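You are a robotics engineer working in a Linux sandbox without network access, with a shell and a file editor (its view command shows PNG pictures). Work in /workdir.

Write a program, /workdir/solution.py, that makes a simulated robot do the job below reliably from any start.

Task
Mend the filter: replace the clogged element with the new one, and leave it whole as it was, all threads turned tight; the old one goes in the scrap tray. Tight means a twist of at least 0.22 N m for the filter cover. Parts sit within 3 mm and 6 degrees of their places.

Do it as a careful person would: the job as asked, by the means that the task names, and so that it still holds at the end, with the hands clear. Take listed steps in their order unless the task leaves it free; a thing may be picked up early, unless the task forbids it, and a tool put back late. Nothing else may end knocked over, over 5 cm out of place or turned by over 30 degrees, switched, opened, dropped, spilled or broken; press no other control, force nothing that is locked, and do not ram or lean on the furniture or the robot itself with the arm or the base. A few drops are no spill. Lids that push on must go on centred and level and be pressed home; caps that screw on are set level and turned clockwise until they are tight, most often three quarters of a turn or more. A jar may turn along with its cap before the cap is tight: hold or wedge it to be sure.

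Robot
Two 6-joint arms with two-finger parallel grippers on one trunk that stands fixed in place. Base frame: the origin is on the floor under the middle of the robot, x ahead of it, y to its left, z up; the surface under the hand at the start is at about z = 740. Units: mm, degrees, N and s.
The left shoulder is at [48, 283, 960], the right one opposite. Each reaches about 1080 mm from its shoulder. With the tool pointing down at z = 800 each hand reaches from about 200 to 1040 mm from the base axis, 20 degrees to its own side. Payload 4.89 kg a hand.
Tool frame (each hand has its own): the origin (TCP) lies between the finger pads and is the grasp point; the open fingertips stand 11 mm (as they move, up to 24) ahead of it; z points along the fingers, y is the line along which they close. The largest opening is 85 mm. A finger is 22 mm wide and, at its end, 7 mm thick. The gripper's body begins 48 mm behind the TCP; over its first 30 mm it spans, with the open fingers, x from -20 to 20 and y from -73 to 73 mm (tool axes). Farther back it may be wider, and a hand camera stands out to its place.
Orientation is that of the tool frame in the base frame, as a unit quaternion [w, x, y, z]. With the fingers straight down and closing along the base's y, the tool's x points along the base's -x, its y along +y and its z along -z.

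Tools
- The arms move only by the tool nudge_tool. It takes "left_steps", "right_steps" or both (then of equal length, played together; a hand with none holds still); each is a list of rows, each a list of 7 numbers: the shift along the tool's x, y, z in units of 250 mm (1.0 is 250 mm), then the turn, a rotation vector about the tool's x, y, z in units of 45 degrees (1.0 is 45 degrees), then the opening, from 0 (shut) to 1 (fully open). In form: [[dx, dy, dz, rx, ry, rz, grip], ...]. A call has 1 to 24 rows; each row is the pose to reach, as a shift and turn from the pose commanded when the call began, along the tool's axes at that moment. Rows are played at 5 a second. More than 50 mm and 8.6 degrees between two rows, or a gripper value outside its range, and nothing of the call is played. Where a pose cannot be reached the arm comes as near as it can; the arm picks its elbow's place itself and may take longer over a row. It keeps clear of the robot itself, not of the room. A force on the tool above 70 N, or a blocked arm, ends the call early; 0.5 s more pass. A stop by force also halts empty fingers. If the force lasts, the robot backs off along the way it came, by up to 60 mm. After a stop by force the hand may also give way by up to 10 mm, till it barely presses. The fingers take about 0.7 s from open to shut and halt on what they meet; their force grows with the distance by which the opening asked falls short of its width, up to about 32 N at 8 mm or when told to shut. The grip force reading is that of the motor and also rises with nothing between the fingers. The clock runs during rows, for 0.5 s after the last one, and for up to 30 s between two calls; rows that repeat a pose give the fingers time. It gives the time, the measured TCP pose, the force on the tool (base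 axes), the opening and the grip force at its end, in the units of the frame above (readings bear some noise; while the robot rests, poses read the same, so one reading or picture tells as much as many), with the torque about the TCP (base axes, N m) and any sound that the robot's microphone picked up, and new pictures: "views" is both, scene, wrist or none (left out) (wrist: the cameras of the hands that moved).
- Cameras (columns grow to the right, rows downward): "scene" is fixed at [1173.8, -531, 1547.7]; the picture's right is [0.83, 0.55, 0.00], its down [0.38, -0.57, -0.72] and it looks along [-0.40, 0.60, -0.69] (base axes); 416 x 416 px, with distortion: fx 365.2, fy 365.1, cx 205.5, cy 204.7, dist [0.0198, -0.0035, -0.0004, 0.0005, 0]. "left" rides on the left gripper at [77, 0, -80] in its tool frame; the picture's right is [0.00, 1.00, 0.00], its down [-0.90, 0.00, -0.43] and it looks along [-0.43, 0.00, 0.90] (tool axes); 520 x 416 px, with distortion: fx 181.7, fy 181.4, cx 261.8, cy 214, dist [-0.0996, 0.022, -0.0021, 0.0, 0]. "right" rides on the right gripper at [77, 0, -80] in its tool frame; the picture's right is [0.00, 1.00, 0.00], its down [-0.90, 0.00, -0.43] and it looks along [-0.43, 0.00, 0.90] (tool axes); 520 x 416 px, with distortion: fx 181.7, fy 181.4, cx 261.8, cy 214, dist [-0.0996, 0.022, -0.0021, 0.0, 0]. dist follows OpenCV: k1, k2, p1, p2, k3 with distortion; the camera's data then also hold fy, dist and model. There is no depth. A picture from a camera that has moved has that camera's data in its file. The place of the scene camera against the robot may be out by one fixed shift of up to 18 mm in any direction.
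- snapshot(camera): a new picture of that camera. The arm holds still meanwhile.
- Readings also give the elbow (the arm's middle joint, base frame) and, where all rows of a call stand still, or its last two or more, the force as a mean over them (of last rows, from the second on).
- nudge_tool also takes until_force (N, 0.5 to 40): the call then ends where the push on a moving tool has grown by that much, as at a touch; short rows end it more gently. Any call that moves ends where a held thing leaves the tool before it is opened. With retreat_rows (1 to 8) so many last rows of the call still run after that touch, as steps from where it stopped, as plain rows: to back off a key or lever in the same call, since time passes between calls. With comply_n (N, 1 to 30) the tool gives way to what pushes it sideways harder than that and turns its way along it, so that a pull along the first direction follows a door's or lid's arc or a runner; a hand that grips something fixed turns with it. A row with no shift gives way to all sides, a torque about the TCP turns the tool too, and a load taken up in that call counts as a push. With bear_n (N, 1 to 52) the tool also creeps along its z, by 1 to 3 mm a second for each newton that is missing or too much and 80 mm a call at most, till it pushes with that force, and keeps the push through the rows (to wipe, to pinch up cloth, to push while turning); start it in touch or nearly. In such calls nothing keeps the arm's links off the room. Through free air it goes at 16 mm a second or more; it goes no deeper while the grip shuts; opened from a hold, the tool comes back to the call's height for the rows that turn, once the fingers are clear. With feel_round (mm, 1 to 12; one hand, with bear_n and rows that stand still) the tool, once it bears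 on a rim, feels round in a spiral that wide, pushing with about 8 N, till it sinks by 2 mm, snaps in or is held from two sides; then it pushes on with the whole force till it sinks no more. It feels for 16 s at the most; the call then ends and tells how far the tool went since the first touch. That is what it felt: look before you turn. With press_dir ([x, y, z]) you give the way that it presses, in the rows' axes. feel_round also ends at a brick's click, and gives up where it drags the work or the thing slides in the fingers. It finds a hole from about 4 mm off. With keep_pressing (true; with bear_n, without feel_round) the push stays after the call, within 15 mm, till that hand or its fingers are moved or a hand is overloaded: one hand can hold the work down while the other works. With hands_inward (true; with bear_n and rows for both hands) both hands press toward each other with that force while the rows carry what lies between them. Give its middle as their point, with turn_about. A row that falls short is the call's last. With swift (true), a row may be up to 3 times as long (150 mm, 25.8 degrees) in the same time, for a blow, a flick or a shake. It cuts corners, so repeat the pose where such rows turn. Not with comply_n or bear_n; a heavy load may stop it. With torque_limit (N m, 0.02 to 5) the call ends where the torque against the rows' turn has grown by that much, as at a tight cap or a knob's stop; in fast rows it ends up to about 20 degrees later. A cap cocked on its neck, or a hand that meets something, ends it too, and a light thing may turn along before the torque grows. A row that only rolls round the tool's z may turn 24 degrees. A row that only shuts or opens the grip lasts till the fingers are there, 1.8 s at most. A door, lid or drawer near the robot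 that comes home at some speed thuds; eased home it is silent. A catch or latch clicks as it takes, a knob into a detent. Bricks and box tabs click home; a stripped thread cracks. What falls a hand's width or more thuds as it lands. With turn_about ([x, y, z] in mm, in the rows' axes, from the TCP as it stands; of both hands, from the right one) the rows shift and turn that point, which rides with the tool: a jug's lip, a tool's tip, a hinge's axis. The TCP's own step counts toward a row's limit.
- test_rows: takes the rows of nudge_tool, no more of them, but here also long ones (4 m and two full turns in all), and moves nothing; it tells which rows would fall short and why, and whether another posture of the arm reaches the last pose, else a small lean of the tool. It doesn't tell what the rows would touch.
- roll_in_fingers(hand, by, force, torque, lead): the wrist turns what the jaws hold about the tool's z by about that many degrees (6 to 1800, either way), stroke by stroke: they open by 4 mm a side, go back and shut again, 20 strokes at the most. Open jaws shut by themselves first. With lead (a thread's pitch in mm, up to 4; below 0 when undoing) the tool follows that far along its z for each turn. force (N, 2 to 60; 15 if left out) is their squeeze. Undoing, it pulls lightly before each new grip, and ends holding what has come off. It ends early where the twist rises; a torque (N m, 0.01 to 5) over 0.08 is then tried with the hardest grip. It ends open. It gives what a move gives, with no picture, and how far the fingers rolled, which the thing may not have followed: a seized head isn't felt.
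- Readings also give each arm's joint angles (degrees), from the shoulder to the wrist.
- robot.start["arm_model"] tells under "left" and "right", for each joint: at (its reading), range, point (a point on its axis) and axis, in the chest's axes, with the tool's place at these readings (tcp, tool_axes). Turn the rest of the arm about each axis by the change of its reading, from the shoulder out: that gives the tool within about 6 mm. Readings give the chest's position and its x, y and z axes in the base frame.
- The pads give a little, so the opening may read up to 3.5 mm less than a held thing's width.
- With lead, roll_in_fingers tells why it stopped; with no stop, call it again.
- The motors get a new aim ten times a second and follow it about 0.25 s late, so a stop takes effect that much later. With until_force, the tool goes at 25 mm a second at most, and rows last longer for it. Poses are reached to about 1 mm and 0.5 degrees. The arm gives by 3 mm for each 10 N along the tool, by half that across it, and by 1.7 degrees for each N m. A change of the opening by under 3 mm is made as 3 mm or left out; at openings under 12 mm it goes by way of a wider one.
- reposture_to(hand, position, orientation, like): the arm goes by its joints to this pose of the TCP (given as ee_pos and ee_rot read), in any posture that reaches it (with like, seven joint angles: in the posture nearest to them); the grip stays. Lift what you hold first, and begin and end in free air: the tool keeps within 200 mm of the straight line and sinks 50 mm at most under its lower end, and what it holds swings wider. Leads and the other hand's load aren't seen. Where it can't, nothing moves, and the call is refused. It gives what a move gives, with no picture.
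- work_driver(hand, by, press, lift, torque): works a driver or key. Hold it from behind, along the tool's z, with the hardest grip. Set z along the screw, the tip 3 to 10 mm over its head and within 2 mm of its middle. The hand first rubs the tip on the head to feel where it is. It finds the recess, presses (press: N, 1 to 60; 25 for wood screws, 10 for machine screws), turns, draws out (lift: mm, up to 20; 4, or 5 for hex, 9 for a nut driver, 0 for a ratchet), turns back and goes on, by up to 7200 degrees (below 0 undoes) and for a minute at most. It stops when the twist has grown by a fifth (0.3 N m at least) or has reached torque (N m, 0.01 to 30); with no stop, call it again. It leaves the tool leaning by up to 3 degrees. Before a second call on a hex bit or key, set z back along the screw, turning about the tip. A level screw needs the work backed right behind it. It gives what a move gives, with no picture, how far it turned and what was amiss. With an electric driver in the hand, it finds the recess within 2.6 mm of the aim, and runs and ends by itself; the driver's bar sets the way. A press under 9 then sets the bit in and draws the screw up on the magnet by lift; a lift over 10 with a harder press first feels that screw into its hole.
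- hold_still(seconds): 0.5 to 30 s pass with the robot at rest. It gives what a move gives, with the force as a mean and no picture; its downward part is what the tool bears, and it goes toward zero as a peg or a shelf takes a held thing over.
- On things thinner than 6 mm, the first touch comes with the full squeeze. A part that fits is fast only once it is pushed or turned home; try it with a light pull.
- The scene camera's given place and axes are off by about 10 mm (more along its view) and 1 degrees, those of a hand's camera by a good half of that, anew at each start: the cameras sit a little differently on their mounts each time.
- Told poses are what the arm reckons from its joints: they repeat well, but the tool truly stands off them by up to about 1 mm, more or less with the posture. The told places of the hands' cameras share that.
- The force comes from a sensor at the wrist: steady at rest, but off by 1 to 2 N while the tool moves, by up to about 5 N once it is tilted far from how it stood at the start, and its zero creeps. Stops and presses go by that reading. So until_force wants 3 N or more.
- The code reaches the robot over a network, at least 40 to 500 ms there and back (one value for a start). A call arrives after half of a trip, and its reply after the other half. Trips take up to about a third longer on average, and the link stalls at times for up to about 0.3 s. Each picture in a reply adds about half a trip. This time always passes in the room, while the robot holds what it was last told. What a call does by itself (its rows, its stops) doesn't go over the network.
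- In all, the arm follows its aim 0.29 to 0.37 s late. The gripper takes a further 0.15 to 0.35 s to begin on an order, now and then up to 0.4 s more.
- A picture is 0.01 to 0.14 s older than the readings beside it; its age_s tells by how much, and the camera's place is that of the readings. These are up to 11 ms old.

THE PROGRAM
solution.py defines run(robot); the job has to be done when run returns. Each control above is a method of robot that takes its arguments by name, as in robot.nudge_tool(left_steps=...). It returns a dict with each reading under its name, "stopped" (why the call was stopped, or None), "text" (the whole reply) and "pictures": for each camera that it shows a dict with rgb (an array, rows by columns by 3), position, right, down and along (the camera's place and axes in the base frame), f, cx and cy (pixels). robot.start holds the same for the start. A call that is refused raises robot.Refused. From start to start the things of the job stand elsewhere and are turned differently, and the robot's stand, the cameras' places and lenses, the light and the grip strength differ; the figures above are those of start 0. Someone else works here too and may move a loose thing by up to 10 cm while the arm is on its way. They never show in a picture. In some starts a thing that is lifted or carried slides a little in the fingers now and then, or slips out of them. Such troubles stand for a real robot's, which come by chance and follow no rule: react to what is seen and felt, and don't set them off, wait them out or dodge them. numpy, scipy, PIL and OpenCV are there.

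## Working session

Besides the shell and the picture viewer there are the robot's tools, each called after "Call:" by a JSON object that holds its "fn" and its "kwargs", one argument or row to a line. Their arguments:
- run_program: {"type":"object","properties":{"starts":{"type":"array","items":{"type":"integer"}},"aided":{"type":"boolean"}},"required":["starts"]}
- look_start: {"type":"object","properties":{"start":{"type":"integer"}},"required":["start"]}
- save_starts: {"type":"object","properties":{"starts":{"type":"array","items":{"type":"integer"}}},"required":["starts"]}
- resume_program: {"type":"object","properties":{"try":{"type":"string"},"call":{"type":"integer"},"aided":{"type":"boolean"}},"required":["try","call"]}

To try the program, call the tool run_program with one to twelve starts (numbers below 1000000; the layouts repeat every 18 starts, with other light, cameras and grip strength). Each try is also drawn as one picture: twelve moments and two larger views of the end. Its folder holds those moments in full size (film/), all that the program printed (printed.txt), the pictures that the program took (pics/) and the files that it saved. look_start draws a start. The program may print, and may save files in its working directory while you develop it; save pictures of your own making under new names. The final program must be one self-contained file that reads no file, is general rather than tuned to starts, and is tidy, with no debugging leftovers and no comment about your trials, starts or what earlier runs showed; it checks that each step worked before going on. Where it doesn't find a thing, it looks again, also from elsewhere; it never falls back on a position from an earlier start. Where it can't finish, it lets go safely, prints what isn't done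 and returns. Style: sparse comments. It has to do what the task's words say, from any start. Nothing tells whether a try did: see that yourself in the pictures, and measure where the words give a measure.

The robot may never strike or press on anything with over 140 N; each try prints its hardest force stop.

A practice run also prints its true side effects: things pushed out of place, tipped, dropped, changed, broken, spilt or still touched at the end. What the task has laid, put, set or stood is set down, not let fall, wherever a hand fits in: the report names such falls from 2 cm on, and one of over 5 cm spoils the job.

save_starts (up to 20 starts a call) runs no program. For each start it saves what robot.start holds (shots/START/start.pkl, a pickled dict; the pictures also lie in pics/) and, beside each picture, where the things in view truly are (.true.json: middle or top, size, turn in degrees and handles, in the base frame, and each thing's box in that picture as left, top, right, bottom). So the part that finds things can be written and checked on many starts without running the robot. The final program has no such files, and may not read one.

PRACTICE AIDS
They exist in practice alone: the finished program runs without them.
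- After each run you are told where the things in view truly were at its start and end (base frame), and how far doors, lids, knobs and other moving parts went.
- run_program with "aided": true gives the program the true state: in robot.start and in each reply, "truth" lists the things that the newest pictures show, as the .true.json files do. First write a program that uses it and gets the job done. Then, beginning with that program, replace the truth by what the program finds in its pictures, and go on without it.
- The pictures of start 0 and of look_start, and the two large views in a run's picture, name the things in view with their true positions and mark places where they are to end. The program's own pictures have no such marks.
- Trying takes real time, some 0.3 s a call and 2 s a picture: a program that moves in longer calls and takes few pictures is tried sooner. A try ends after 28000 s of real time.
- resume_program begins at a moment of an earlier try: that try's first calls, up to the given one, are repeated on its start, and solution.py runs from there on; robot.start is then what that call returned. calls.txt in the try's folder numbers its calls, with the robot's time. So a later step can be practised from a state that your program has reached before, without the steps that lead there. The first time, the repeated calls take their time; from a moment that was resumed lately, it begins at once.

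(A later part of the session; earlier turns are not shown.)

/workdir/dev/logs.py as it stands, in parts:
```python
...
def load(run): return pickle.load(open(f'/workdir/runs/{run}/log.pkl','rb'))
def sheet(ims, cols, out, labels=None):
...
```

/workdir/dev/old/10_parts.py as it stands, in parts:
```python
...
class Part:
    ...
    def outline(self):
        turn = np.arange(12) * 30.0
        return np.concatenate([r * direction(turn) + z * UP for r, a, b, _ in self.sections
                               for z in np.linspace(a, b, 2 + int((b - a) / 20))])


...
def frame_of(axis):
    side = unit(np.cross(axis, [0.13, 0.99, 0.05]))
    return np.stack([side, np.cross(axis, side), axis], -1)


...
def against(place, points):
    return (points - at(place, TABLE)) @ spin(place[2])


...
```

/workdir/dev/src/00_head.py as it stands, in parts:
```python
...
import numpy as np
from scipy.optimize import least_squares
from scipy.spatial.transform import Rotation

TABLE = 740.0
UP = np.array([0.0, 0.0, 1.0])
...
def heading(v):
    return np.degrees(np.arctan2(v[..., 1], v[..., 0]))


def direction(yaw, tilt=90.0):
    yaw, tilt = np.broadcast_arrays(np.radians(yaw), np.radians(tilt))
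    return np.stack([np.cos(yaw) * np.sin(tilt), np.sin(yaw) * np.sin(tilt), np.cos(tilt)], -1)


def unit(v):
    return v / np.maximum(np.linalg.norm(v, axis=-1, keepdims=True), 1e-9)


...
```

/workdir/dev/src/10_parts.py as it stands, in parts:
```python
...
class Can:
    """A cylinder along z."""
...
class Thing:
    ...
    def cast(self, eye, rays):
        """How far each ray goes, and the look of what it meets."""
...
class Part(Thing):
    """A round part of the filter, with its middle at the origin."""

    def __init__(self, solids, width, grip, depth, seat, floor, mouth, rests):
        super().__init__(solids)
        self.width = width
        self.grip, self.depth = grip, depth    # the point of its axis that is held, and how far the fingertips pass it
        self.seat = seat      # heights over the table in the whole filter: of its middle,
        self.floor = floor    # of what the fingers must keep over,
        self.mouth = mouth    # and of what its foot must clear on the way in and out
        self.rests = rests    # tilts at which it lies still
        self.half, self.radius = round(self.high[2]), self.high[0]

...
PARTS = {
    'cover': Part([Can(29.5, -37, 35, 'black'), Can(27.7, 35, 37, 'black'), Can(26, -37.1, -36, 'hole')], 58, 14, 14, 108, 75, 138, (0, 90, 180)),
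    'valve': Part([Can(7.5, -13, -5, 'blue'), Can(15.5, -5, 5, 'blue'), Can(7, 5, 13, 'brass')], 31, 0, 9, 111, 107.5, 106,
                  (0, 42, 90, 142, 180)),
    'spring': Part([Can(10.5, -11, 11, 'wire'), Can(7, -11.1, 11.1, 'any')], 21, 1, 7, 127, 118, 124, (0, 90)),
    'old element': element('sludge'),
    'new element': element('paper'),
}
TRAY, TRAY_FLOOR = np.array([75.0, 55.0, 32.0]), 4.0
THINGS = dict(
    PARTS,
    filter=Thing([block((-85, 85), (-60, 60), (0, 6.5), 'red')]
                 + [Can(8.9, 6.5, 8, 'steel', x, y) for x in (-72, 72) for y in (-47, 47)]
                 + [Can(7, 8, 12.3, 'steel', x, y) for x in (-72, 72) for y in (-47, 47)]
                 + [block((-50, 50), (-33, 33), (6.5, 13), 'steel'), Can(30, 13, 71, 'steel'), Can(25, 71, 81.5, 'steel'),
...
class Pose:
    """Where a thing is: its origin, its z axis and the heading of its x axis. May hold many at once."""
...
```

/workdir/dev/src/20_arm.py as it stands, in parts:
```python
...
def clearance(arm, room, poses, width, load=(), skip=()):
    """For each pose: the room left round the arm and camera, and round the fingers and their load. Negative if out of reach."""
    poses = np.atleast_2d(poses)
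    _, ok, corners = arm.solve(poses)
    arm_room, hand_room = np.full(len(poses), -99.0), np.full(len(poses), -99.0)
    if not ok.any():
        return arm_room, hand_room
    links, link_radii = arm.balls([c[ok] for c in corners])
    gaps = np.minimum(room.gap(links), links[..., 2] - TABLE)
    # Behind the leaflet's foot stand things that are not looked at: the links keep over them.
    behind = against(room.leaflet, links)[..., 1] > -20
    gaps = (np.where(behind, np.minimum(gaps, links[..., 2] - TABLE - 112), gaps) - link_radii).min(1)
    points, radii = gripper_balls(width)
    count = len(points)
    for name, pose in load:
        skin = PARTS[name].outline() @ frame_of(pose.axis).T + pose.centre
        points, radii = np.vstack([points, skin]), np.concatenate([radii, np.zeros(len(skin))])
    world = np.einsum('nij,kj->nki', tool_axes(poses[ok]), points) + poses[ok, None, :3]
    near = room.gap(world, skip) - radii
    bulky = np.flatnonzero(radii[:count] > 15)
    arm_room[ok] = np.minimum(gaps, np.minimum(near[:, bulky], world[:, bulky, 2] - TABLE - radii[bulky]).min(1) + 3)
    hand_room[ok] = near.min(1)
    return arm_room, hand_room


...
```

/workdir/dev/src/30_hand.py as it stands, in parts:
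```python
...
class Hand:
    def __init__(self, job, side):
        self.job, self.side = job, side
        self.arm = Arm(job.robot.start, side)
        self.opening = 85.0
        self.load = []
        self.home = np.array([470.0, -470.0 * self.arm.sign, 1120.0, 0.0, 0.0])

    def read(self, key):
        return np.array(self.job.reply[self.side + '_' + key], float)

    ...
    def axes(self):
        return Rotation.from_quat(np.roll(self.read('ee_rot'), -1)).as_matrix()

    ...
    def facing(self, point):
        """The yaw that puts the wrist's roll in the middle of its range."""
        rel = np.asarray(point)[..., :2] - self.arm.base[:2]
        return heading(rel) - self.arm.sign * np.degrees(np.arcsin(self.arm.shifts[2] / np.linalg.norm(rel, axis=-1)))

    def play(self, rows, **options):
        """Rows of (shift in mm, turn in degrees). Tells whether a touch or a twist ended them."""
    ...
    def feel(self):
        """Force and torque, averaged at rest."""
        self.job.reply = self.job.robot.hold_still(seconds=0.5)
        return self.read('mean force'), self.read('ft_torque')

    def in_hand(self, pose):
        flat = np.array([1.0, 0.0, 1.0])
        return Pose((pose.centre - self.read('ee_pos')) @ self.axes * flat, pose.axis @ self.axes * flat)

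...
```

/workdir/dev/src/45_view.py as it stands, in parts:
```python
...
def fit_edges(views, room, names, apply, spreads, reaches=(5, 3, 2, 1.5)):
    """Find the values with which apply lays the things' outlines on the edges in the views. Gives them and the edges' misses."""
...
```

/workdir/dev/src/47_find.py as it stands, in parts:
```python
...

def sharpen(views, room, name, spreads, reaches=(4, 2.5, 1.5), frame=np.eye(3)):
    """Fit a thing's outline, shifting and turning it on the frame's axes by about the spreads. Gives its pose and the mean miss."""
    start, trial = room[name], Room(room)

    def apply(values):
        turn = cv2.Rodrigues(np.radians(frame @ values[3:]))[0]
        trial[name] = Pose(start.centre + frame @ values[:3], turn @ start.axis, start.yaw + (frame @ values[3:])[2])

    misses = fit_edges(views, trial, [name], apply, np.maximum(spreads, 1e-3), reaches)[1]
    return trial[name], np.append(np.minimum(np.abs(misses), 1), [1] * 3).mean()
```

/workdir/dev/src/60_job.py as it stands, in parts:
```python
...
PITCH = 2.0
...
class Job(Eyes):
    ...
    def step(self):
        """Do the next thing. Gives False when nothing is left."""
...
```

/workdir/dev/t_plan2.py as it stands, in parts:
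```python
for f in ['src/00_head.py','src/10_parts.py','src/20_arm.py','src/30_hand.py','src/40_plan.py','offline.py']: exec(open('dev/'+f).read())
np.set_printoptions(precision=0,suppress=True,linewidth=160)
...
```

```bash
cd /workdir; cat dev/vis.py dev/logs.py dev/t_survey.py dev/t_lost.py dev/t_looks.py dev/t_acc.py dev/t_coil.py dev/drop_run.py; cat dev/old/10_parts.py | sed -n 1,200p; ls runs
```

```text
import sys; sys.path.insert(0,'/workdir/dev')
from logs import *
np.set_printoptions(precision=2, suppress=True, linewidth=170)
import os
src=''.join(open(f'/workdir/dev/src/{f}.py').read() for f in ['00_head','10_parts','45_view']+(['47_find'] if os.path.exists('/workdir/dev/src/47_find.py') else []))
exec(compile(src,'src','exec'))
TR={'cover': 'filter cover', 'valve': 'bypass valve', 'spring': 'hold-down spring', 'old element': 'clogged element', 'new element': 'new element'}
RUNS=['012_start0','013_start1','016_start2','012_start3','013_start4','016_start5','013_start6','012_start7','016_start8','013_start9','013_start10','016_start11','013_start13','016_start14','013_start15','016_start16','013_start17']
def start_room(D):
    T={}
    for e in D['log'][::-1]:
        if e['tag'] in('over','calib'): T.update(e['truth'])
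    T.update({t['name']:t for t in D['start']['truth']})
    r=Room(); r['filter']=Pose(at(T['filter cover']['centre'],TABLE),UP,90.)
    t=T['scrap tray']; r['tray']=Pose(at(t.get('centre',t.get('top')),TABLE),UP,t['yaw'])
    t=T['leaflet']; r['leaflet']=Pose(at(np.array(t['centre'])-96.5*direction(t['yaw']+90.),TABLE),UP,t['yaw'])
    r['new element']=Pose(T['new element']['centre']); r['cover']=r.seat('cover')
    return r
def view_of(e,mounts):
    c=e['cam']
    if c=='scene': return View(e['pic'],mounts[c],mounts['top'])
    R=Rotation.from_quat(np.roll(e['reply'][c+'_ee_rot'],-1)).as_matrix()
    tool=Pose(e['reply'][c+'_ee_pos']); tool.frame=R; tool.axis=R[:,2]
    return View(e['pic'],mounts[c],mounts['top'],tool,e['reply'][c+'_width'])
def new_mounts(): return dict({c:np.zeros(6) for c in('left','right','scene')},top=Top())
def draw(v,room,names,reach=2,sc=3,box=None):
    im=cv2.resize(v.picture['rgb'],None,fx=sc,fy=sc,interpolation=cv2.INTER_CUBIC)
    for n in names:
        P,N,e=outline(v,room,n,reach)
        uv=v.pixels(room[n].world(P)); f=uv+N*(e-(uv*N).sum(1))[:,None]
        for a,b in zip(uv,f):
            cv2.circle(im,tuple(((a+.5)*sc-.5).round().astype(int).tolist()),1,(0,255,0),-1)
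            q=((b+.5)*sc-.5).round().astype(int); im[np.clip(q[1],0,im.shape[0]-1),np.clip(q[0],0,im.shape[1]-1)]=(255,0,255)
    if box is not None: im=im[box[1]*sc:box[3]*sc,box[0]*sc:box[2]*sc]
    return im
def calibrate(D,room,mounts,main=None):
    f0=room['filter']; out={}
    main=main or [e for e in D['log'] if e['tag']=='see:cover'][0]['cam']
    for side in sorted(('left','right'),key=lambda s:s==main):
        views=[view_of(e,mounts) for e in D['log'] if e['tag'] in('over','calib') and e['cam']==side]
        def apply(x):
            room['filter']=Pose(f0.centre+[x[0],x[1],0],UP,f0.yaw+x[2]); room['cover']=room.seat('cover')
            mounts[side][:]=x[3:]
        x,m=fit_edges(views,room,['filter','cover'],apply,[10,10,5,5,5,9,.7,.7,.7],(9,6,4,2.5,1.5))
    return views,x,m,main
import pickle, glob, numpy as np, cv2
def load(run): return pickle.load(open(f'/workdir/runs/{run}/log.pkl','rb'))
def sheet(ims, cols, out, labels=None):
    h=max(i.shape[0] for i in ims); w=max(i.shape[1] for i in ims)
    W=np.zeros((h*((len(ims)+cols-1)//cols),w*cols,3),np.uint8)
    for k,i in enumerate(ims):
        if i.ndim==2: i=np.dstack([i]*3)
        i=np.ascontiguousarray(i.astype(np.uint8))
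        if labels: cv2.putText(i,str(labels[k]),(4,14),cv2.FONT_HERSHEY_SIMPLEX,.5,(0,255,0),1)
        W[h*(k//cols):h*(k//cols)+i.shape[0],w*(k%cols):w*(k%cols)+i.shape[1]]=i
    cv2.imwrite(out,W[:,:,::-1])
from vis import *
import time
ims=[];tops=[]
for r in RUNS:
  D=load(r); T=start_room(D)
  for k in (0,3):
    mounts=new_mounts(); t=time.time(); room=Room(); line=r
    views=[view_of(D['log'][k],mounts)]; bad=False; mounts['top'].see(views[0]); tops.append(np.dstack([mounts['top'].wood*255,(mounts['top'].inward>0)*120,mounts['top'].bare(mounts['top'].cells)*255]))
    for n in ('leaflet','filter','tray','new element'):
        p=spot(views,room,n)
        if p is None: line+=f' | {n} NONE'; bad=True; continue
        room[n]=p; q=evidence(views,room,n,p); bad|=np.linalg.norm(p.centre-T[n].centre)>30
        if n=='filter': room['cover']=room.seat('cover')
        line+=f' | {(p.centre-T[n].centre)[:2].round()} {wrap(p.yaw-T[n].yaw) if n not in PARTS else p.tilt:.0f} q{q[0]:.2f} s{q[1]:.2f}'
    if bad or k==3: print(line,'%.1fs'%(time.time()-t))
    if bad: ims.append(views[0].picture['rgb'])
sheet(tops,7,'/workdir/pics/m.png')
from vis import *
import time
ims=[];lab=[]
for s in (2,5,8,11,14,16):
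    r=f'016_start{s}'; D=load(r); room=start_room(D); mounts=new_mounts()
    for e in D['log'][:7]: mounts['top'].see(view_of(e,mounts))
    for c in ('left','right'): mounts['top'].see(View(D['start']['pictures'][c],mounts[c],mounts['top']))
    calibrate(D,room,mounts); del room['cover'],room['new element']
    T={}
    for e in D['log']:
        if e['tag'].startswith(('scan','near','end')): T.update(e['truth'])
    scans=[view_of(e,mounts) for e in D['log'] if e['tag']=='scan']
    for n in ('cover','old element','new element','valve','spring'):
        t0=time.time(); p=None
        for k in (1,2,0,3,5,6,4,7):
            if k<len(scans): p=spot([scans[k]],room,n)
            if p is not None: break
        t=T.get(TR[n],dict(centre=[0,0,0],tilt=0)); c=np.array(t['centre'])
        if p is None: print(r,n,'NONE',c); continue
        line=f'{r} {n:12s} scan{k} {(p.centre-c).round()} tilt {p.tilt:.0f}/{t["tilt"]} q {evidence([scans[k]],room,n,p)[0]:.2f} {time.time()-t0:.1f}s'
        near=[view_of(e,mounts) for e in D['log'] if e['tag']=='near:'+n]
        if near and np.linalg.norm(p.centre-c)<40:
            t0=time.time(); p=study(near,room,n,p.centre); q=evidence(near,room,n,p)
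            line+=f' | {(p.centre-c).round(1)} tilt {p.tilt:.0f} head {heading(p.axis):.0f} q {q[0]:.2f} s {q[1]:.2f} {time.time()-t0:.1f}s'
            v=near[0]; u=v.pixels(p.centre); k=PARTS[n].size*1.4*v.focal[0]/np.linalg.norm(p.centre-v.eye); sc=100/k
            im=cv2.warpAffine(v.picture['rgb'],np.array([[1/sc,0,u[0]-k],[0,1/sc,u[1]-k]]),(200,200),flags=cv2.INTER_CUBIC|cv2.WARP_INVERSE_MAP)
            for so in PARTS[n].solids:
                for q in (v.pixels(p.world(so.edges(p.local(v.eye))[0]))-u+k)*sc: cv2.circle(im,(int(q[0]),int(q[1])),0,(255,0,255) if so.look in('hole','brass') else (0,255,0),-1)
            ims.append(im); lab.append(s)
        room[n]=p; print(line)
sheet(ims,7,'/workdir/pics/m.png',lab)
from vis import *
M=pickle.load(open('mounts.pkl','rb')); S={}; names=list(LOOKS)
def true_pose(t,v=None):
    return Pose(t['centre'],direction(t['yaw'],t['tilt']))
for r in RUNS:
    D=load(r); room=start_room(D); mounts=M[r]; mounts['top']=Top(); room['filter']=Pose(mounts['filter'],UP,90)
    for e in D['log']:
        if e['cam']=='scene' or e['tag'].startswith(('held','carried','tray')): continue
        v=view_of(e,mounts); R=Room(room); skip=[]
        for n in TR:
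            R.pop(n,None)
            if TR[n] in e['truth']:
                t=e['truth'][TR[n]]
                if t['tilt']<2: R[n]=Pose(t['centre'])
                else: skip.append(t)
        px=np.stack(np.meshgrid(np.arange(0,520,2),np.arange(0,416,2)),-1); rays=v.rays(px)
        d,l=v.behind(R,rays); P=v.eye+rays*d[:,None]
        ok=(np.abs(P[:,1]-room['filter'].centre[1])<400)&(P[:,0]<1000)&(room['leaflet'].local(P)[:,1]<140)
        for t in skip:
            rel=np.array(t['centre'])-v.eye; dist=np.linalg.norm(np.cross(rays,rel),axis=1); ok&=dist>max(t['size'])*.7
            if 'spring' in t['name']: S.setdefault('wire-lying',[]).append(v.tones[::2,::2].reshape(-1,3)[dist<9])
            if 'cover' in t['name']: S.setdefault('black-lying',[]).append(v.tones[::2,::2].reshape(-1,3)[dist<24])
            if 'new' in t['name']: S.setdefault('paper-lying',[]).append(v.tones[::2,::2].reshape(-1,3)[dist<15])
            if 'clogged' in t['name']: S.setdefault('sludge-lying',[]).append(v.tones[::2,::2].reshape(-1,3)[dist<15])
        l=l.reshape(208,260); T=v.tones[::2,::2]
        for k in np.unique(l):
            m=(cv2.erode((l==k).astype(np.uint8),np.ones((2,2) if names[k] in('brass','hole') else (3,3),np.uint8))>0)&ok.reshape(l.shape)
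            a=T[m]; S.setdefault(names[k],[]).append(a[::max(1,len(a)//300)])
S={k:np.vstack(a) for k,a in S.items()}
for k,a in S.items():
    q=np.percentile(a,[3,16,50,84,97],axis=0); print('%-13s'%k,'u',q[:,0],'v',q[:,1],'l',q[:,2])
ims=[]
for k,a in S.items():
    H=[]
    for i,j,rg in((0,1,[[-1,1.8],[-1,1.8]]),(2,1,[[-2.6,1.4],[-1,1.8]])):
        h=np.histogram2d(a[:,i],a[:,j],bins=150,range=rg)[0].T[::-1]; h=np.log1p(h); h=h/h.max()*255; h[96]=np.maximum(h[96],60); h[:,53 if i==0 else 97]+=40; H.append(np.clip(h,0,255))
    ims.append(np.hstack(H))
sheet(ims,5,'/workdir/pics/m.png',list(S))
from vis import *
M={}; S={}
for r in RUNS:
    D=load(r); room=start_room(D); mounts=new_mounts()
    views,x,m,main=calibrate(D,room,mounts); M[r]=mounts; M[r]['filter']=room['filter'].centre
    del room['cover'], room['new element']; line=f'{r} {x[:2]}'; first=set()
    for e in D['log']:
        k,_,n=e['tag'].partition(':')
        if k not in('see','held') or e['cam']!=main or TR[n] not in e['truth']: continue
        t=e['truth'][TR[n]]; v=view_of(e,mounts)
        if t['tilt']>1 or v.tool.axis[2]>-.999: continue
        R=Room(room); c=np.array(t['centre'])
        for o in TR:
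            if TR[o] in e['truth'] and o!=n and (n,o) in (('valve','spring'),('valve','old element'),('valve','new element')): R[o]=Pose(e['truth'][TR[o]]['centre'])
        def apply(y):
            R[n]=Pose(c+[y[0],y[1],0])
            if n=='valve': R['spring']=Pose(R[n].centre+16*UP)
        y,m=fit_edges([v],R,[n],apply,[9,9],(4,2.5,1.5))
        seated=np.linalg.norm(c[:2]-room['filter'].centre[:2])<3
        if seated and k=='see' and n not in first and n!='new element':
            first.add(n); d=(R[n].centre-room['filter'].centre)@v.tool.frame; S.setdefault('seat '+n,[]).append(d[:2])
        if k=='held': d=v.tool.local(R[n].centre); S.setdefault('held '+n,[]).append([d[0]-v.tool.local(c)[0],d[1]]); line+=f' {n[:3]} y{d[1]:.2f}'
        if k=='see': last=R[n].centre
        if k=='held': S.setdefault('see-held '+n,[]).append(((last-R[n].centre)@v.tool.frame)[:2])
    print(line)
for k,a in sorted(S.items()): a=np.array(a); print(k,len(a),'mean',a.mean(0),'sd',a.std(0),'max',np.abs(a-a.mean(0)).max(0))
pickle.dump(M,open('/workdir/dev/mounts.pkl','wb'))
from vis import *
M=pickle.load(open('mounts.pkl','rb')); ims=[];lab=[]
for r in ['016_start%d'%s for s in (2,5,8,11,14,16)]+['013_start9','013_start17']:
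    D=load(r); mounts=M[r]; mounts['top']=Top()
    for e in D['log']:
        if e['tag'] not in('near:spring','see:valve') or 'hold-down spring' not in e['truth']: continue
        if e['tag']=='see:valve' and r.startswith('016'): continue
        view=view_of(e,mounts); t=e['truth']['hold-down spring']; centre=np.array(t['centre'])
        middle=view.pixels(centre); radius=9*view.focal[0]/np.linalg.norm(centre-view.eye)
        pixels=pixel_grid(view,middle-radius,middle+radius,1).reshape(-1,2); pixels=pixels[np.linalg.norm(pixels-middle,axis=1)<radius]
        g=cv2.GaussianBlur(view.beside_wood.mean(2),(0,0),.6); g=np.log(g+.1)
        sl=np.column_stack([cv2.Scharr(g,-1,*o)[pixels[:,1],pixels[:,0]] for o in((1,0),(0,1))]); (w,s),ways=np.linalg.eigh(sl.T@sl)
        k=radius*2.4; im=cv2.warpAffine(view.picture['rgb'],np.array([[k/70,0,middle[0]-k],[0,k/70,middle[1]-k]]),(140,140),flags=cv2.INTER_CUBIC|cv2.WARP_INVERSE_MAP)
        d=(ways[:,1]*50).astype(int); cv2.line(im,(70-d[0],70-d[1]),(70+d[0],70+d[1]),(255,0,255),1); ims.append(im); lab.append('%d %.2f'%(t['tilt'],(s-w)/(s+w)))
sheet(ims,10,'/workdir/pics/m.png',lab)


def run(robot):
    job = Job(robot)
    rng = np.random.default_rng(int(abs(robot.start['left_ee_pos'][0]) * 10))
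    try:
        job.survey(); job.unscrew()
        room = job.room
        for name in ('new element', 'cover', 'valve', 'old element'):
            try:
                move = job.take(name, lambda: job.plan(name, Goals(job.free_spots(name, room.filter)[:40])))
                if move is None: continue
                h = move.hand
                for _ in range(50):
                    p = np.array([*(room.filter[:2] + rng.uniform([-70, -150], [60, 250])), move.pick[2] * 0 + 890 + 50 * (name == 'cover'), move.pick[3] + rng.uniform(-60, 60), rng.uniform(-25, 20)])
                    if np.linalg.norm(p[:2] - room.filter[:2]) > 75 and min(clearance(h.arm, room, p, 85, h.load))[0] > 15: break
                h.go(p); h.grip(85.0); h.rise(25); job.feel = h.feel()
            except Dropped:
                for h in job.hands: h.load = []; h.grip(85.0)
                print('slipped', name)
        for h in job.hands:
            job.use(h)
            for dx, dy, z, yaw in [(-30, 330, 1020, 0), (0, 120, 1000, -30), (0, 120, 1000, 60), (-20, 0, 950, 0)]:
                p = np.array([room.filter[0] + dx, room.filter[1] - dy * h.arm.sign, z, -yaw * h.arm.sign, 0])
                while clearance(h.arm, room, p, 85)[0][0] < 10 and p[0] > 500: p = p + [*(10 * unit(h.arm.base[:2] - p[:2])), 0, 0, 3]
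                try: h.go(p); job.snap(h.side, 'scan')
                except Bumped as e: print(e)
        job.hands[1].go(job.hands[1].home); job.snap('scene', 'end')
        for n, tn in TRUE.items():
            t = job.T[tn]; c = np.array(t['centre']); print(n, c, t['yaw'], t['tilt'])
            h = job.use(min(job.hands, key=lambda h: np.linalg.norm(h.arm.base[:2] - c[:2])))
            for roll in (-40, 60):
                p = np.array([*c[:2], 880, h.facing(c) + roll, 0])
                while min(clearance(h.arm, room, p, 85))[0] < 15 and p[2] < 1100: p = p + [*(10 * unit(h.arm.base[:2] - p[:2])), 5, 0, 0]
                try: h.go(p); job.snap(h.side, 'near:' + n)
                except Bumped as e: print(e)
    except Exception:
        import traceback; print(traceback.format_exc()[-600:])
    finally:
        pickle.dump(dict(start={k: v for k, v in robot.start.items()}, log=LOG), open('log.pkl', 'wb'))


# ---------------------------------------------------------------- the things

class Part:
    """A round part. Sections are (radius, from, to, material) along its axis, from its middle."""

    def __init__(self, sections, width, grip, depth, seat, floor, mouth, rests):
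        self.sections, self.width = sections, width
        self.grip, self.depth = grip, depth    # the point of its axis that is held, and how far the fingertips pass it
        self.seat = seat      # heights over the table in the whole filter: of its middle,
        self.floor = floor    # of what the fingers must keep over,
        self.mouth = mouth    # and of what its foot must clear on the way in and out
        self.rests = rests    # tilts at which it lies still
        self.half = max(s[2] for s in sections)
        self.radius = max(s[0] for s in sections)

    def height(self, tilt):
        cos, sin = np.cos(np.radians(tilt)), np.abs(np.sin(np.radians(tilt)))
        return np.max([r * sin - z * cos for r, a, b, _ in self.sections for z in (a, b)], axis=0)

    def outline(self):
        turn = np.arange(12) * 30.0
        return np.concatenate([r * direction(turn) + z * UP for r, a, b, _ in self.sections
                               for z in np.linspace(a, b, 2 + int((b - a) / 20))])


def element(pleats):
    return Part([(19.5, -40, -37, 'steel'), (19.0, -37, 37, pleats), (19.5, 37, 40, 'steel')], 39, 29, 11, 66, 84, 81.5, (0, 90))


PARTS = {
    'cover': Part([(29.5, -37, 37, 'black')], 58, 14, 14, 108, 75, 138, (0, 90, 180)),
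    'valve': Part([(7.0, -13, -5, 'blue'), (15.5, -5, 5, 'blue'), (6.0, 5, 13, 'brass')], 31, 0, 9, 111, 107.5, 106,
                  (0, 42, 90, 140, 180)),
    'spring': Part([(10.5, -11, 11, 'wire')], 21, 1, 7, 127, 118, 124, (0, 90)),
    'old element': element('sludge'),
    'new element': element('paper'),
}
PLATE = np.array([85.0, 60.0, 6.0])
TRAY = np.array([75.0, 55.0, 32.0])
TRAY_FLOOR = 4.0
LEAFLET = np.array([[0.0, 0.0], [134.0, 265.0], [193.0, 0.0]])    # its profile: back from its foot, and up
LEAFLET_HALF = 210.0


class Pose:
    def __init__(self, centre, axis=UP):
        self.centre, self.axis = np.array(centre, float), unit(np.array(axis, float))

    @property
    def tilt(self):
        return float(np.degrees(np.arccos(np.clip(self.axis[2], -1, 1))))


def frame_of(axis):
    side = unit(np.cross(axis, [0.13, 0.99, 0.05]))
    return np.stack([side, np.cross(axis, side), axis], -1)


def placed(place, points):
    """Points given against a place (x, y, yaw) on the table, in the base frame."""
    return np.asarray(points, float) @ spin(place[2]).T + at(place, TABLE)


def against(place, points):
    return (points - at(place, TABLE)) @ spin(place[2])


def combined(*gaps):
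    gaps = np.stack(gaps)
    return np.sqrt((np.maximum(gaps, 0) ** 2).sum(0)) + np.minimum(gaps.max(0), 0)


def box_gap(p, half_x, half_y, top):
    return combined(np.abs(p[..., 0]) - half_x, np.abs(p[..., 1]) - half_y, p[..., 2] - top)


class Room:
    """What is known to stand on the table."""

    def __init__(self):
        self.filter = self.tray = self.leaflet = None
        self.parts = {}

    def seat(self, name):
        return Pose(at(self.filter, TABLE + PARTS[name].seat))

    def holds(self, name):
        """Whether this part sits in its place in the filter."""
        pose = self.parts.get(name)
        return pose is not None and np.linalg.norm(pose.centre - self.seat(name).centre) < 3 and pose.tilt < 6

    def leaflet_gap(self, points):
        p = against(self.leaflet, points)
        flat, gaps, inside = p[..., 1:], [], True
        for a, b in zip(LEAFLET, np.roll(LEAFLET, -1, 0)):
            rel, edge = flat - a, b - a
            along = np.clip(rel @ edge / (edge @ edge), 0, 1)
            gaps.append(np.linalg.norm(rel - along[..., None] * edge, axis=-1))
            inside = inside & (rel @ [edge[1], -edge[0]] > 0)
        return combined(np.where(inside, -1, 1) * np.min(gaps, 0), np.abs(p[..., 0]) - LEAFLET_HALF)

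    def filter_gap(self, points):
        p = against(self.filter, points)
        radial = np.hypot(p[..., 0], p[..., 1])
        bolt = np.hypot(np.abs(p[..., 0]) - 72, np.abs(p[..., 1]) - 47)
        return np.min([box_gap(p, *PLATE), box_gap(p, 50, 34, 13), combined(bolt - 9, p[..., 2] - 13),
                       combined(radial - 30.5, p[..., 2] - 71), combined(radial - 25, p[..., 2] - 81.5),
                       combined(np.hypot(p[..., 0], p[..., 2] - 49) - 14, np.abs(p[..., 1] - 14) - 48)], 0)

    def tray_gap(self, points):
        p = against(self.tray, points)
        wall = np.abs(combined(np.abs(p[..., 0]) - TRAY[0] + 2, np.abs(p[..., 1]) - TRAY[1] + 2)) - 2
        return combined(wall, p[..., 2] - TRAY[2])

    def part_gap(self, name, points):
        rel = points - self.parts[name].centre
        along = rel @ self.parts[name].axis
        radial = np.sqrt(np.maximum((rel * rel).sum(-1) - along ** 2, 0))
        return np.min([combined(radial - r, a - along, along - b) for r, a, b, _ in PARTS[name].sections], 0)

    def gap(self, points, skip=()):
        """Distance from points to the nearest thing, the table itself aside."""
        gaps = [self.part_gap(name, points) for name in self.parts if name not in skip]
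        for name, gap in (('filter', self.filter_gap), ('tray', self.tray_gap)):
            if getattr(self, name) is not None and name not in skip:
                gaps.append(gap(points))
        if self.leaflet is not None:
            gaps.append(self.leaflet_gap(points) - 4)
        return np.min(gaps, 0)
002_start4
003_start4
004_start4
005_start4
006_start4
007_start4
008_start4
009_start4
010_start0
010_start12
010_start13
010_start2
010_start4
010_start8
011_start0
012_start0
012_start3
012_start7
013_start1
013_start10
013_start13
013_start15
013_start17
013_start4
013_start6
013_start9
014_start11
014_start14
014_start16
014_start2
014_start5
014_start8
015_start11
015_start14
015_start16
015_start2
015_start5
015_start8
016_start11
016_start14
016_start16
016_start2
016_start5
016_start8
```

```bash
cd /workdir; cat > dev/t_show.py <<'E'
from vis import *
import sys
D=load(sys.argv[1])
L=[e for e in D['log'] if e['cam']!='scene']
print([e['tag'] for e in L])
sel=[L[i] for i in map(int,sys.argv[2].split(','))]
sheet([e['pic']['rgb'] for e in sel],3,'/workdir/pics/m.png',[e['tag'] for e in sel])
E
cd dev; python t_show.py 012_start0 3,4,7,8,10,11,13,14,16,18,19,20; ls ../runs/012_start0; head -c 1500 ../runs/012_start0/calls.txt; wc -l ../runs/012_start0/calls.txt; tail -3 ../runs/012_start0/calls.txt
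```

```text
['over', 'calib', 'calib', 'over', 'calib', 'calib', 'calib', 'see:cover', 'held:cover', 'see:cover', 'see:valve', 'held:valve', 'see:valve', 'see:old element', 'held:old element', 'tray', 'see:old element', 'see:new element', 'held:new element', 'carried:new element', 'see:new element', 'see:valve', 'held:valve', 'carried:valve', 'see:valve', 'see:cover', 'held:cover', 'carried:cover']
calls.txt
film
film.png
log.pkl
pics
printed.txt
solution.py
1 0.9 s nudge_tool
2 1.8 s nudge_tool
3 3.6 s nudge_tool
4 5.9 s nudge_tool
5 6.0 s snapshot
6 7.8 s nudge_tool
7 7.8 s snapshot
8 11.0 s nudge_tool
9 11.0 s snapshot
10 15.2 s nudge_tool
11 18.4 s nudge_tool
12 18.5 s snapshot
13 22.6 s nudge_tool
14 22.7 s snapshot
15 27.6 s nudge_tool
16 30.1 s nudge_tool
17 30.2 s snapshot
18 33.9 s nudge_tool
19 34.0 s snapshot
20 38.1 s nudge_tool
21 40.6 s nudge_tool
22 41.7 s hold_still
23 43.8 s nudge_tool
24 47.8 s nudge_tool
25 51.9 s nudge_tool
26 53.6 s nudge_tool
27 54.9 s nudge_tool
28 56.8 s nudge_tool
29 59.8 s nudge_tool
30 60.7 s nudge_tool
31 61.8 s hold_still
32 63.9 s nudge_tool
33 67.9 s nudge_tool
34 72.0 s nudge_tool
35 73.7 s nudge_tool
36 75.0 s nudge_tool
37 76.2 s nudge_tool
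38 79.3 s nudge_tool
39 80.2 s nudge_tool
40 81.1 s nudge_tool
41 81.9 s nudge_tool
42 83.0 s hold_still
43 85.1 s nudge_tool
44 89.2 s nudge_tool
45 93.2 s nudge_tool
46 94.9 s nudge_tool
47 96.2 s nudge_tool
48 97.9 s nudge_tool
49 101.0 s nudge_tool
50 101.8 s nudge_tool
51 102.9 s hold_still
52 104.8 s nudge_tool
53 108.9 s nudge_tool
54 113.1 s nudge_tool
55 114.7 s nudge_tool
56 115.8 s hold_still
57 117.1 s nudge_tool
58 118.5 s nudge_tool
59 123.8 s nudge_tool
60 123.9 s snapshot
61 124.8 s nudge_tool
62 125.8 s nudge_tool
63 126.7 s nudge_tool
64 130.2 s nudge_tool
65 131.0 s nudge_tool
66 131.9 s nudge_tool
67 132.8 s nudge_tool
68 134.9 s nudge_tool
69 134.9 s snapshot
70 136.7 s nudge_tool
71 138.3 s nudge_tool
72 142.5 s nudge_too220 ../runs/012_start0/calls.txt
218 375.4 s nudge_tool
219 376.3 s nudge_tool
220 376.3 s snapshot
```

View /workdir/pics/m.png

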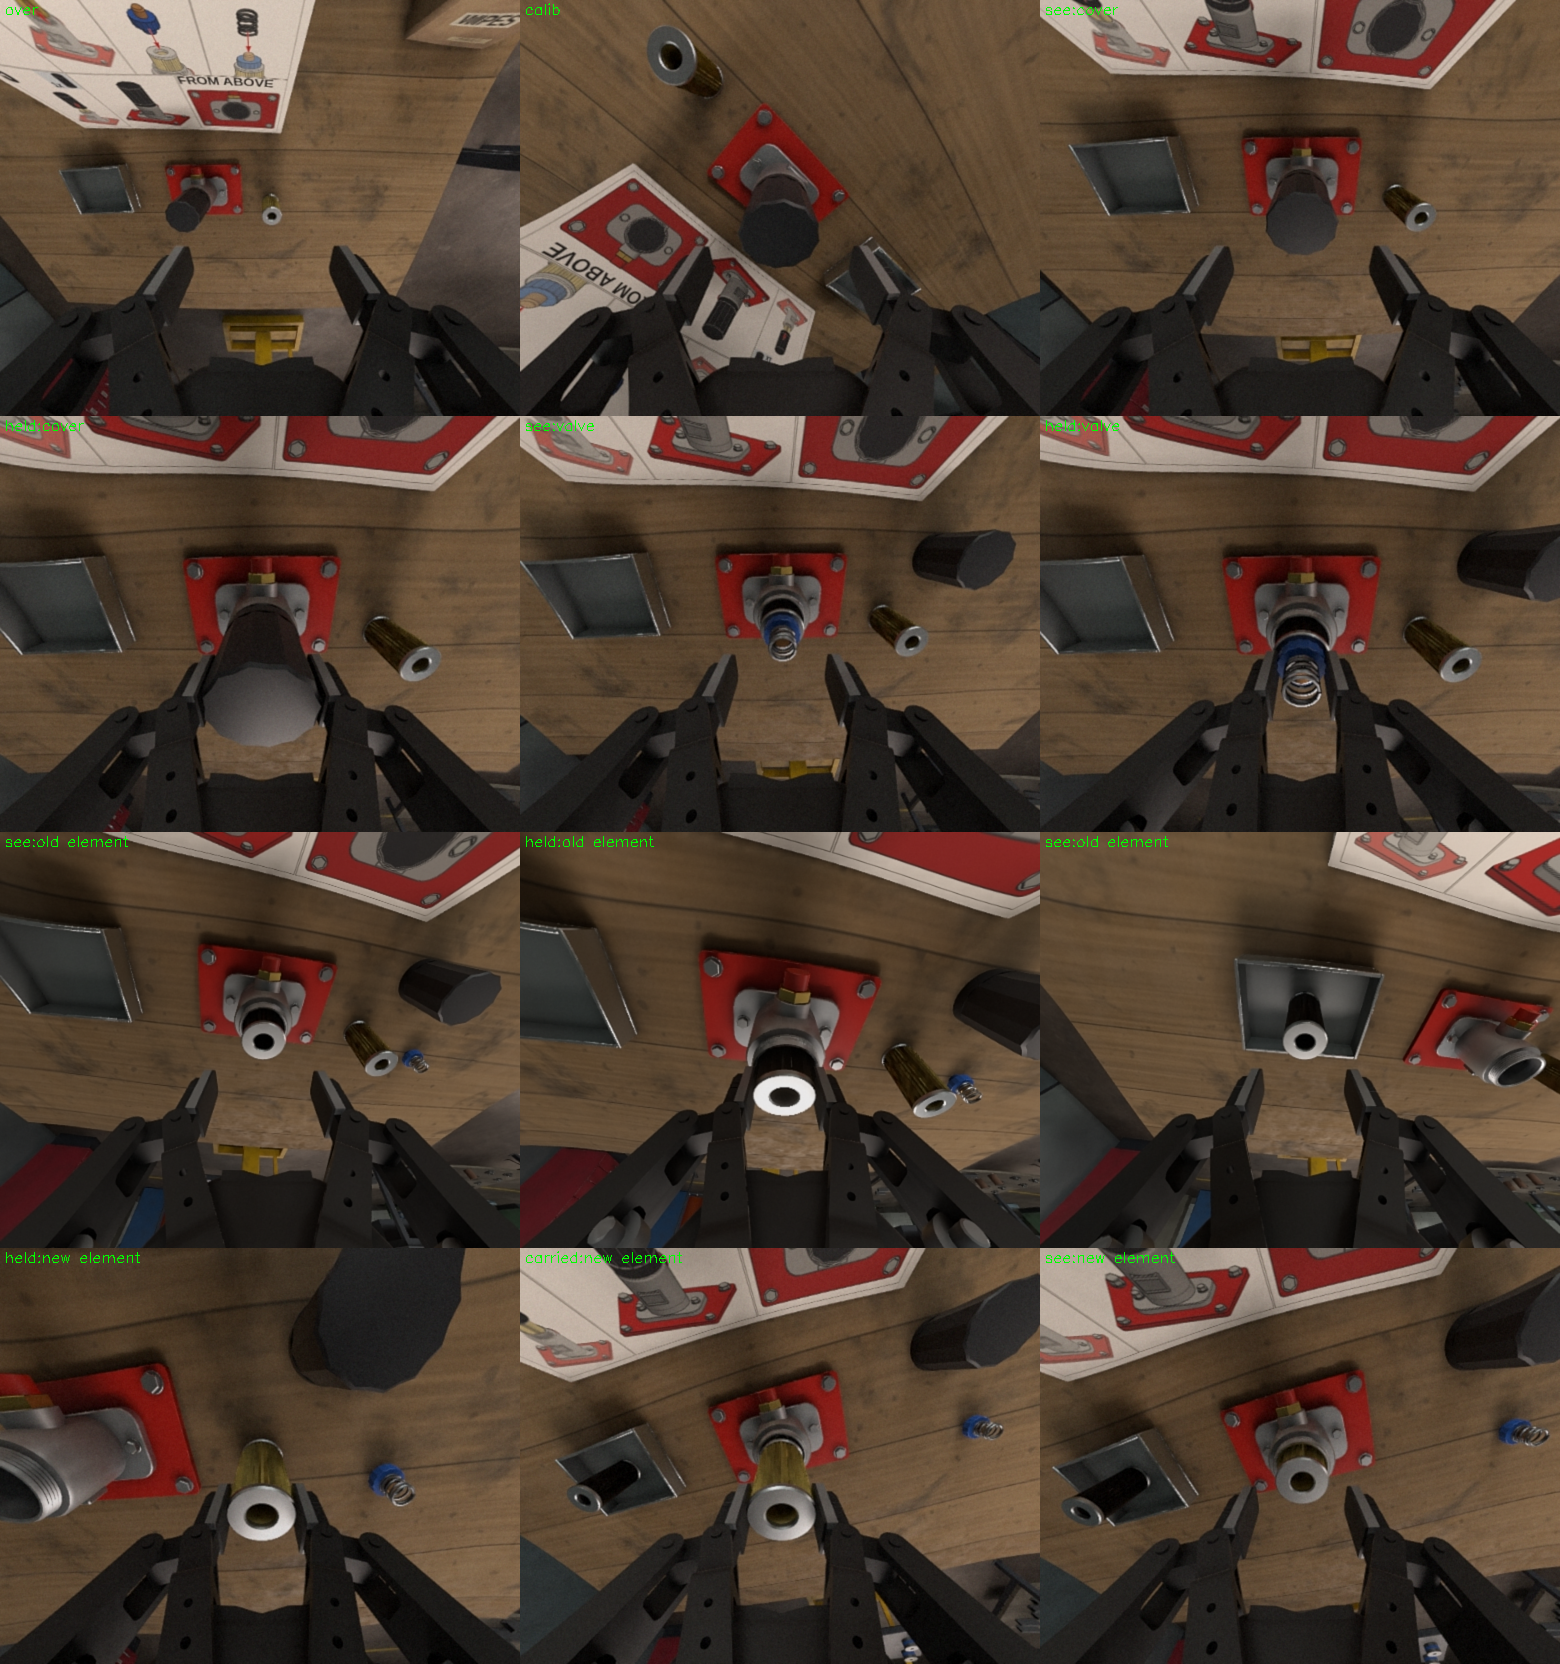

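```bash
cd /workdir/dev && python - <<'E'
import re
def sub(path, old, new, count=1):
    s=open(path).read()
    assert old in s, (path, old)
    open(path,'w').write(s.replace(old,new) if count==0 else s.replace(old,new,count))

sub('src/00_head.py','from scipy.optimize import least_squares\n','')

p='src/10_parts.py'
sub(p,'''    def __init__(self, solids, width, grip, depth, seat, floor, mouth, rests):''','''    def __init__(self, solids, width, grip, depth, seat, floor, mouth, catches, rests):''')
sub(p,'''        self.rests = rests    # tilts at which it lies still
''','''        self.catches = catches    # how far over its place it stops on an edge if it comes in off centre
        self.rests = rests        # tilts at which it lies still
''')
sub(p,"39, 29, 11, 66, 84, 81.5, (0, 90))","39, 29, 11, 66, 84, 81.5, (55.5, 12), (0, 90))")
sub(p,'''    'cover': Part([Can(29.5, -37, 35, 'black'), Can(27.7, 35, 37, 'black'), Can(26, -37.1, -36, 'hole')], 58, 14, 14, 108, 75, 138, (0, 90, 180)),
    'valve': Part([Can(7.5, -13, -5, 'blue'), Can(15.5, -5, 5, 'blue'), Can(7, 5, 13, 'brass')], 31, 0, 9, 111, 107.5, 106,
                  (0, 42, 90, 142, 180)),
    'spring': Part([Can(10.5, -11, 11, 'wire'), Can(7, -11.1, 11.1, 'any')], 21, 1, 7, 127, 118, 124, (0, 90)),
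''','''    'cover': Part([Can(29.5, -37, 35, 'black'), Can(27.7, 35, 37, 'black'), Can(26, -37.1, -36, 'hole')],
                  58, 14, 14, 114, 75, 138, (4.5,), (0, 90, 180)),
    'valve': Part([Can(7.5, -13, -5, 'blue'), Can(15.5, -5, 5, 'blue'), Can(7, 5, 13, 'brass')],
                  31, 0, 9, 111, 107.5, 106, (7,), (0, 42, 90, 142, 180)),
    'spring': Part([Can(10.5, -11, 11, 'wire'), Can(7, -11.1, 11.1, 'any')], 21, 1, 7, 127, 118, 124, (7.5,), (0, 90)),
''')
sub(p,'''TRAY, TRAY_FLOOR = ''','''THREAD, PITCH = 6.0, 2.0    # the cover's seat is where its thread begins
TRAY, TRAY_FLOOR = ''')
s=open(p).read()
a=s.index('class Pose:')
s=s[:a]+'''class Pose:
    """Where a thing is: its origin, its z axis and the heading of its x axis. May hold many at once."""

    def __init__(self, centre, axis=UP, yaw=0.0):
        self.centre, self.yaw, axis = np.array(centre, float), np.array(yaw, float), unit(np.array(axis, float))
        side = unit(np.cross(axis, direction(self.yaw)) + 1e-7 * direction(self.yaw + 90))
        self.frame = np.stack([np.cross(side, axis), side, np.broadcast_to(axis, side.shape)], -1)

    @property
    def axis(self):
        return self.frame[..., 2]

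    @property
    def tilt(self):
        return np.degrees(np.arccos(np.clip(self.axis[..., 2], -1, 1)))

    def local(self, points):
        rel = points - self.centre
        return (rel[..., None, :] @ self.frame)[..., 0, :] if self.frame.ndim > 2 else rel @ self.frame

    def world(self, points):
        return points @ self.frame.T + self.centre

    def moved(self, shift, turn=(0.0, 0.0, 0.0)):
        pose = Pose(self.centre + shift, UP, self.yaw + turn[2])
        pose.frame = cv2.Rodrigues(np.radians(turn))[0] @ self.frame
        return pose


def riding(valve):
    """The spring's pose on the valve."""
    return valve.moved((PARTS['spring'].seat - PARTS['valve'].seat) * valve.axis)


class Room(dict):
    """What is known to stand on the table: poses by name."""

    def seat(self, name, over=0.0):
        return Pose(self['filter'].centre + (PARTS[name].seat + over) * UP)

    def on_filter(self, name):
        rel = self[name].centre - self['filter'].centre
        return np.hypot(*rel[:2]) < 25 and rel[2] > 55

    def in_place(self, name):
        """Whether a part is where it has to end."""
        if name == 'old element':
            inside = self['tray'].local(self[name].centre)
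            return (np.abs(inside[:2]) < TRAY[:2] - 15).all() and inside[2] < TRAY_FLOOR + PARTS[name].half + 4
        miss = self[name].centre - self.seat(name, -THREAD * (name == 'cover')).centre
        return np.hypot(*miss[:2]) < 4 and abs(miss[2]) < 2.5 and self[name].tilt < 6

    def riders(self, name):
        rides = name == 'valve' and 'spring' in self and np.linalg.norm(self['spring'].centre - riding(self[name]).centre) < 5
        return ('spring',) if rides and self[name].tilt < 20 else ()

    def put(self, name, pose):
        self.update({rider: riding(pose) for rider in self.riders(name)} if name in self else {}, **{name: pose})

    def forget(self, name):
        for each in (*self.riders(name), name) if name in self else ():
            del self[each]

    def without(self, *names):
        return Room({name: pose for name, pose in self.items() if name not in names})

    def ground(self, points):
        """Height of what lies under each point."""
        tops = np.column_stack([points[:, :2], np.full(len(points), TABLE + 400)])
        drops = [THINGS[name].cast(pose.local(tops), np.tile(-pose.frame[2], (len(tops), 1)))[0] for name, pose in self.items()
                 if name != 'leaflet']
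        return TABLE + 400 - np.min(drops + [np.full(len(tops), 400.0)], 0)

    def gap(self, points, skip=()):
        """Distance from points to the nearest thing, the table itself aside."""
        gaps = [THINGS[name].gap(pose.local(points)) - 4 * (name == 'leaflet') for name, pose in self.items() if name not in skip]
        return np.min(gaps + [np.full(points.shape[:-1], 999.0)], 0)

    def beyond_leaflet(self, points):
        return self['leaflet'].local(points)[..., 1] if 'leaflet' in self else np.zeros(points.shape[:-1])
'''
open(p,'w').write(s)

p='src/20_arm.py'
sub(p,"behind = against(room.leaflet, links)[..., 1] > -20","behind = room.beyond_leaflet(links) > -20")
sub(p,"skin = PARTS[name].outline() @ frame_of(pose.axis).T + pose.centre","skin = pose.world(PARTS[name].corners)")

p='src/30_hand.py'
sub(p,'''        self.load = []
        self.home''','''        self.load = []              # names of what it holds, with their poses in the hand
        self.mount = np.zeros(6)    # its camera's shift and turn from where it is told to be
        self.middles = []           # where held parts were seen along the line of the jaws
        self.home''')
sub(p,'''    @property
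    def width(self):''','''    @property
    def tool(self):
        return Pose(self.read('ee_pos'), self.axes[:, 2], heading(self.axes[:, 0]))

    @property
    def width(self):''')
sub(p,"np.degrees(np.arcsin(self.arm.shifts[2] / np.linalg.norm(rel, axis=-1)))","np.degrees(np.arcsin(np.minimum(self.arm.shifts[2] / np.linalg.norm(rel, axis=-1), 1)))")
s=open(p).read()
a=s.index('    def in_hand(')
s=s[:a]+'''    def sink(self, depth):
        """Creep down step by step. Tells whether nothing was felt in the way."""
        rest, end = self.feel()[0][2], self.pose[2] - depth
        for _ in range(int(2 * depth)):
            self.play([[*(-0.7 * self.axes[2]), 0, 0, 0]] * 4)
            if self.read('mean force')[2] - rest > 1.3:
                return False
            if self.pose[2] < end:
                break
        return True

    def in_hand(self, pose):
        return Pose(self.tool.local(pose.centre), pose.axis @ self.axes)

    def in_room(self, pose):
        return Pose(self.tool.world(pose.centre), self.axes @ pose.axis)

    def hold(self, name, pose, riders):
        self.load = [(name, pose)] + [(rider, riding(pose)) for rider in riders]
'''
open(p,'w').write(s)

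p='src/47_find.py'
s=open(p).read()
a=s.index('def sharpen(')
s=s[:a]+'''def sharpen(views, room, name, spreads, reaches=(4, 2.5, 1.5), frame=np.eye(3)):
    """Fit a thing's outline, shifting and turning it on the frame's axes by about the spreads. Gives its pose and the mean miss."""
    trial = Room(room)

    def apply(values):
        trial.update(room)
        trial.put(name, room[name].moved(frame @ values[:3], frame @ values[3:]))

    misses = fit_edges(views, trial, [name], apply, np.maximum(spreads, 1e-3), reaches)[1]
    return trial[name], np.append(np.minimum(np.abs(misses), 1), [1] * 3).mean()
'''
open(p,'w').write(s)
E
grep -n "seat('cover')\|seat(" vis.py t_*.py | head -20
python - <<'E'
import sys; sys.path.insert(0,'/workdir/dev')
from logs import *
import glob
for f in sorted(glob.glob('/workdir/runs/01[2-6]*/log.pkl')):
    D=pickle.load(open(f,'rb')); T={}
    for e in D['log']: T.update(e['truth'])
    print(f[14:-8], {k[:7]:(round(v['tilt']),round(v['centre'][2])) for k,v in T.items() if 'element' in k})
print(D['start'].keys())
E
```

```text
vis.py:17:    r['new element']=Pose(T['new element']['centre']); r['cover']=r.seat('cover')
vis.py:42:            room['filter']=Pose(f0.centre+[x[0],x[1],0],UP,f0.yaw+x[2]); room['cover']=room.seat('cover')
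t_dims.py:31:            if np.abs(np.array(e['truth'][TR[n]]['centre'])-room.seat(n).centre).max()>2: continue
t_dims.py:35:        for n in ('cover','valve','spring','old element'): room[n]=room.seat(n)
t_plan2.py:7:    del room.parts['cover']; room.parts['old element']=room.seat('old element')
t_survey.py:13:        if n=='filter': room['cover']=room.seat('cover')
t_zoom.py:8:        if n!='new element': R['new element']=R.seat('new element')
012_start0 {'new ele': (0, 806), 'clogged': (0, 784)}
012_start3 {'new ele': (0, 806), 'clogged': (0, 784)}
012_start7 {'new ele': (0, 780), 'clogged': (0, 784)}
013_start1 {'new ele': (2, 865), 'clogged': (0, 784)}
013_start10 {'new ele': (0, 806), 'clogged': (0, 784)}
013_start13 {'new ele': (0, 806), 'clogged': (0, 784)}
013_start15 {'new ele': (0, 806), 'clogged': (0, 784)}
013_start17 {'new ele': (0, 806), 'clogged': (0, 784)}
013_start4 {'new ele': (0, 780), 'clogged': (0, 784)}
013_start6 {'new ele': (0, 780), 'clogged': (0, 784)}
013_start9 {'new ele': (0, 806), 'clogged': (0, 784)}
014_start11 {'new ele': (0, 780), 'clogged': (0, 806)}
014_start14 {'new ele': (0, 780), 'clogged': (1, 806)}
014_start16 {'new ele': (0, 780), 'clogged': (0, 806)}
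014_start2 {'new ele': (0, 780), 'clogged': (0, 806)}
014_start5 {'new ele': (0, 780), 'clogged': (0, 806)}
014_start8 {'new ele': (0, 780), 'clogged': (0, 806)}
015_start11 {'new ele': (0, 780)}
015_start14 {'new ele': (0, 780)}
015_start16 {'new ele': (0, 780)}
015_start2 {'new ele': (0, 780)}
015_start5 {'new ele': (0, 780)}
015_start8 {'new ele': (0, 780)}
016_start11 {'new ele': (0, 780), 'clogged': (0, 780)}
016_start14 {'new ele': (90, 759), 'clogged': (0, 780)}
016_start16 {'new ele': (0, 780), 'clogged': (0, 780)}
016_start2 {'new ele': (0, 780), 'clogged': (0, 780)}
016_start5 {'new ele': (0, 780), 'clogged': (0, 780)}
016_start8 {'new ele': (0, 780), 'clogged': (90, 760)}
dict_keys(['stopped', 'text', 't', 'left_ee_pos', 'left_ee_rot', 'left_wrist_force', 'left_ft_torque', 'left_width', 'left_grasp_force', 'left_joint angles', 'left_elbow', 'right_ee_pos', 'right_ee_rot', 'right_wrist_force', 'right_ft_torque', 'right_width', 'right_grasp_force', 'right_joint angles', 'right_elbow', 'chest position', 'chest axes', 'truth', 'pictures', 'arm_model'])
```

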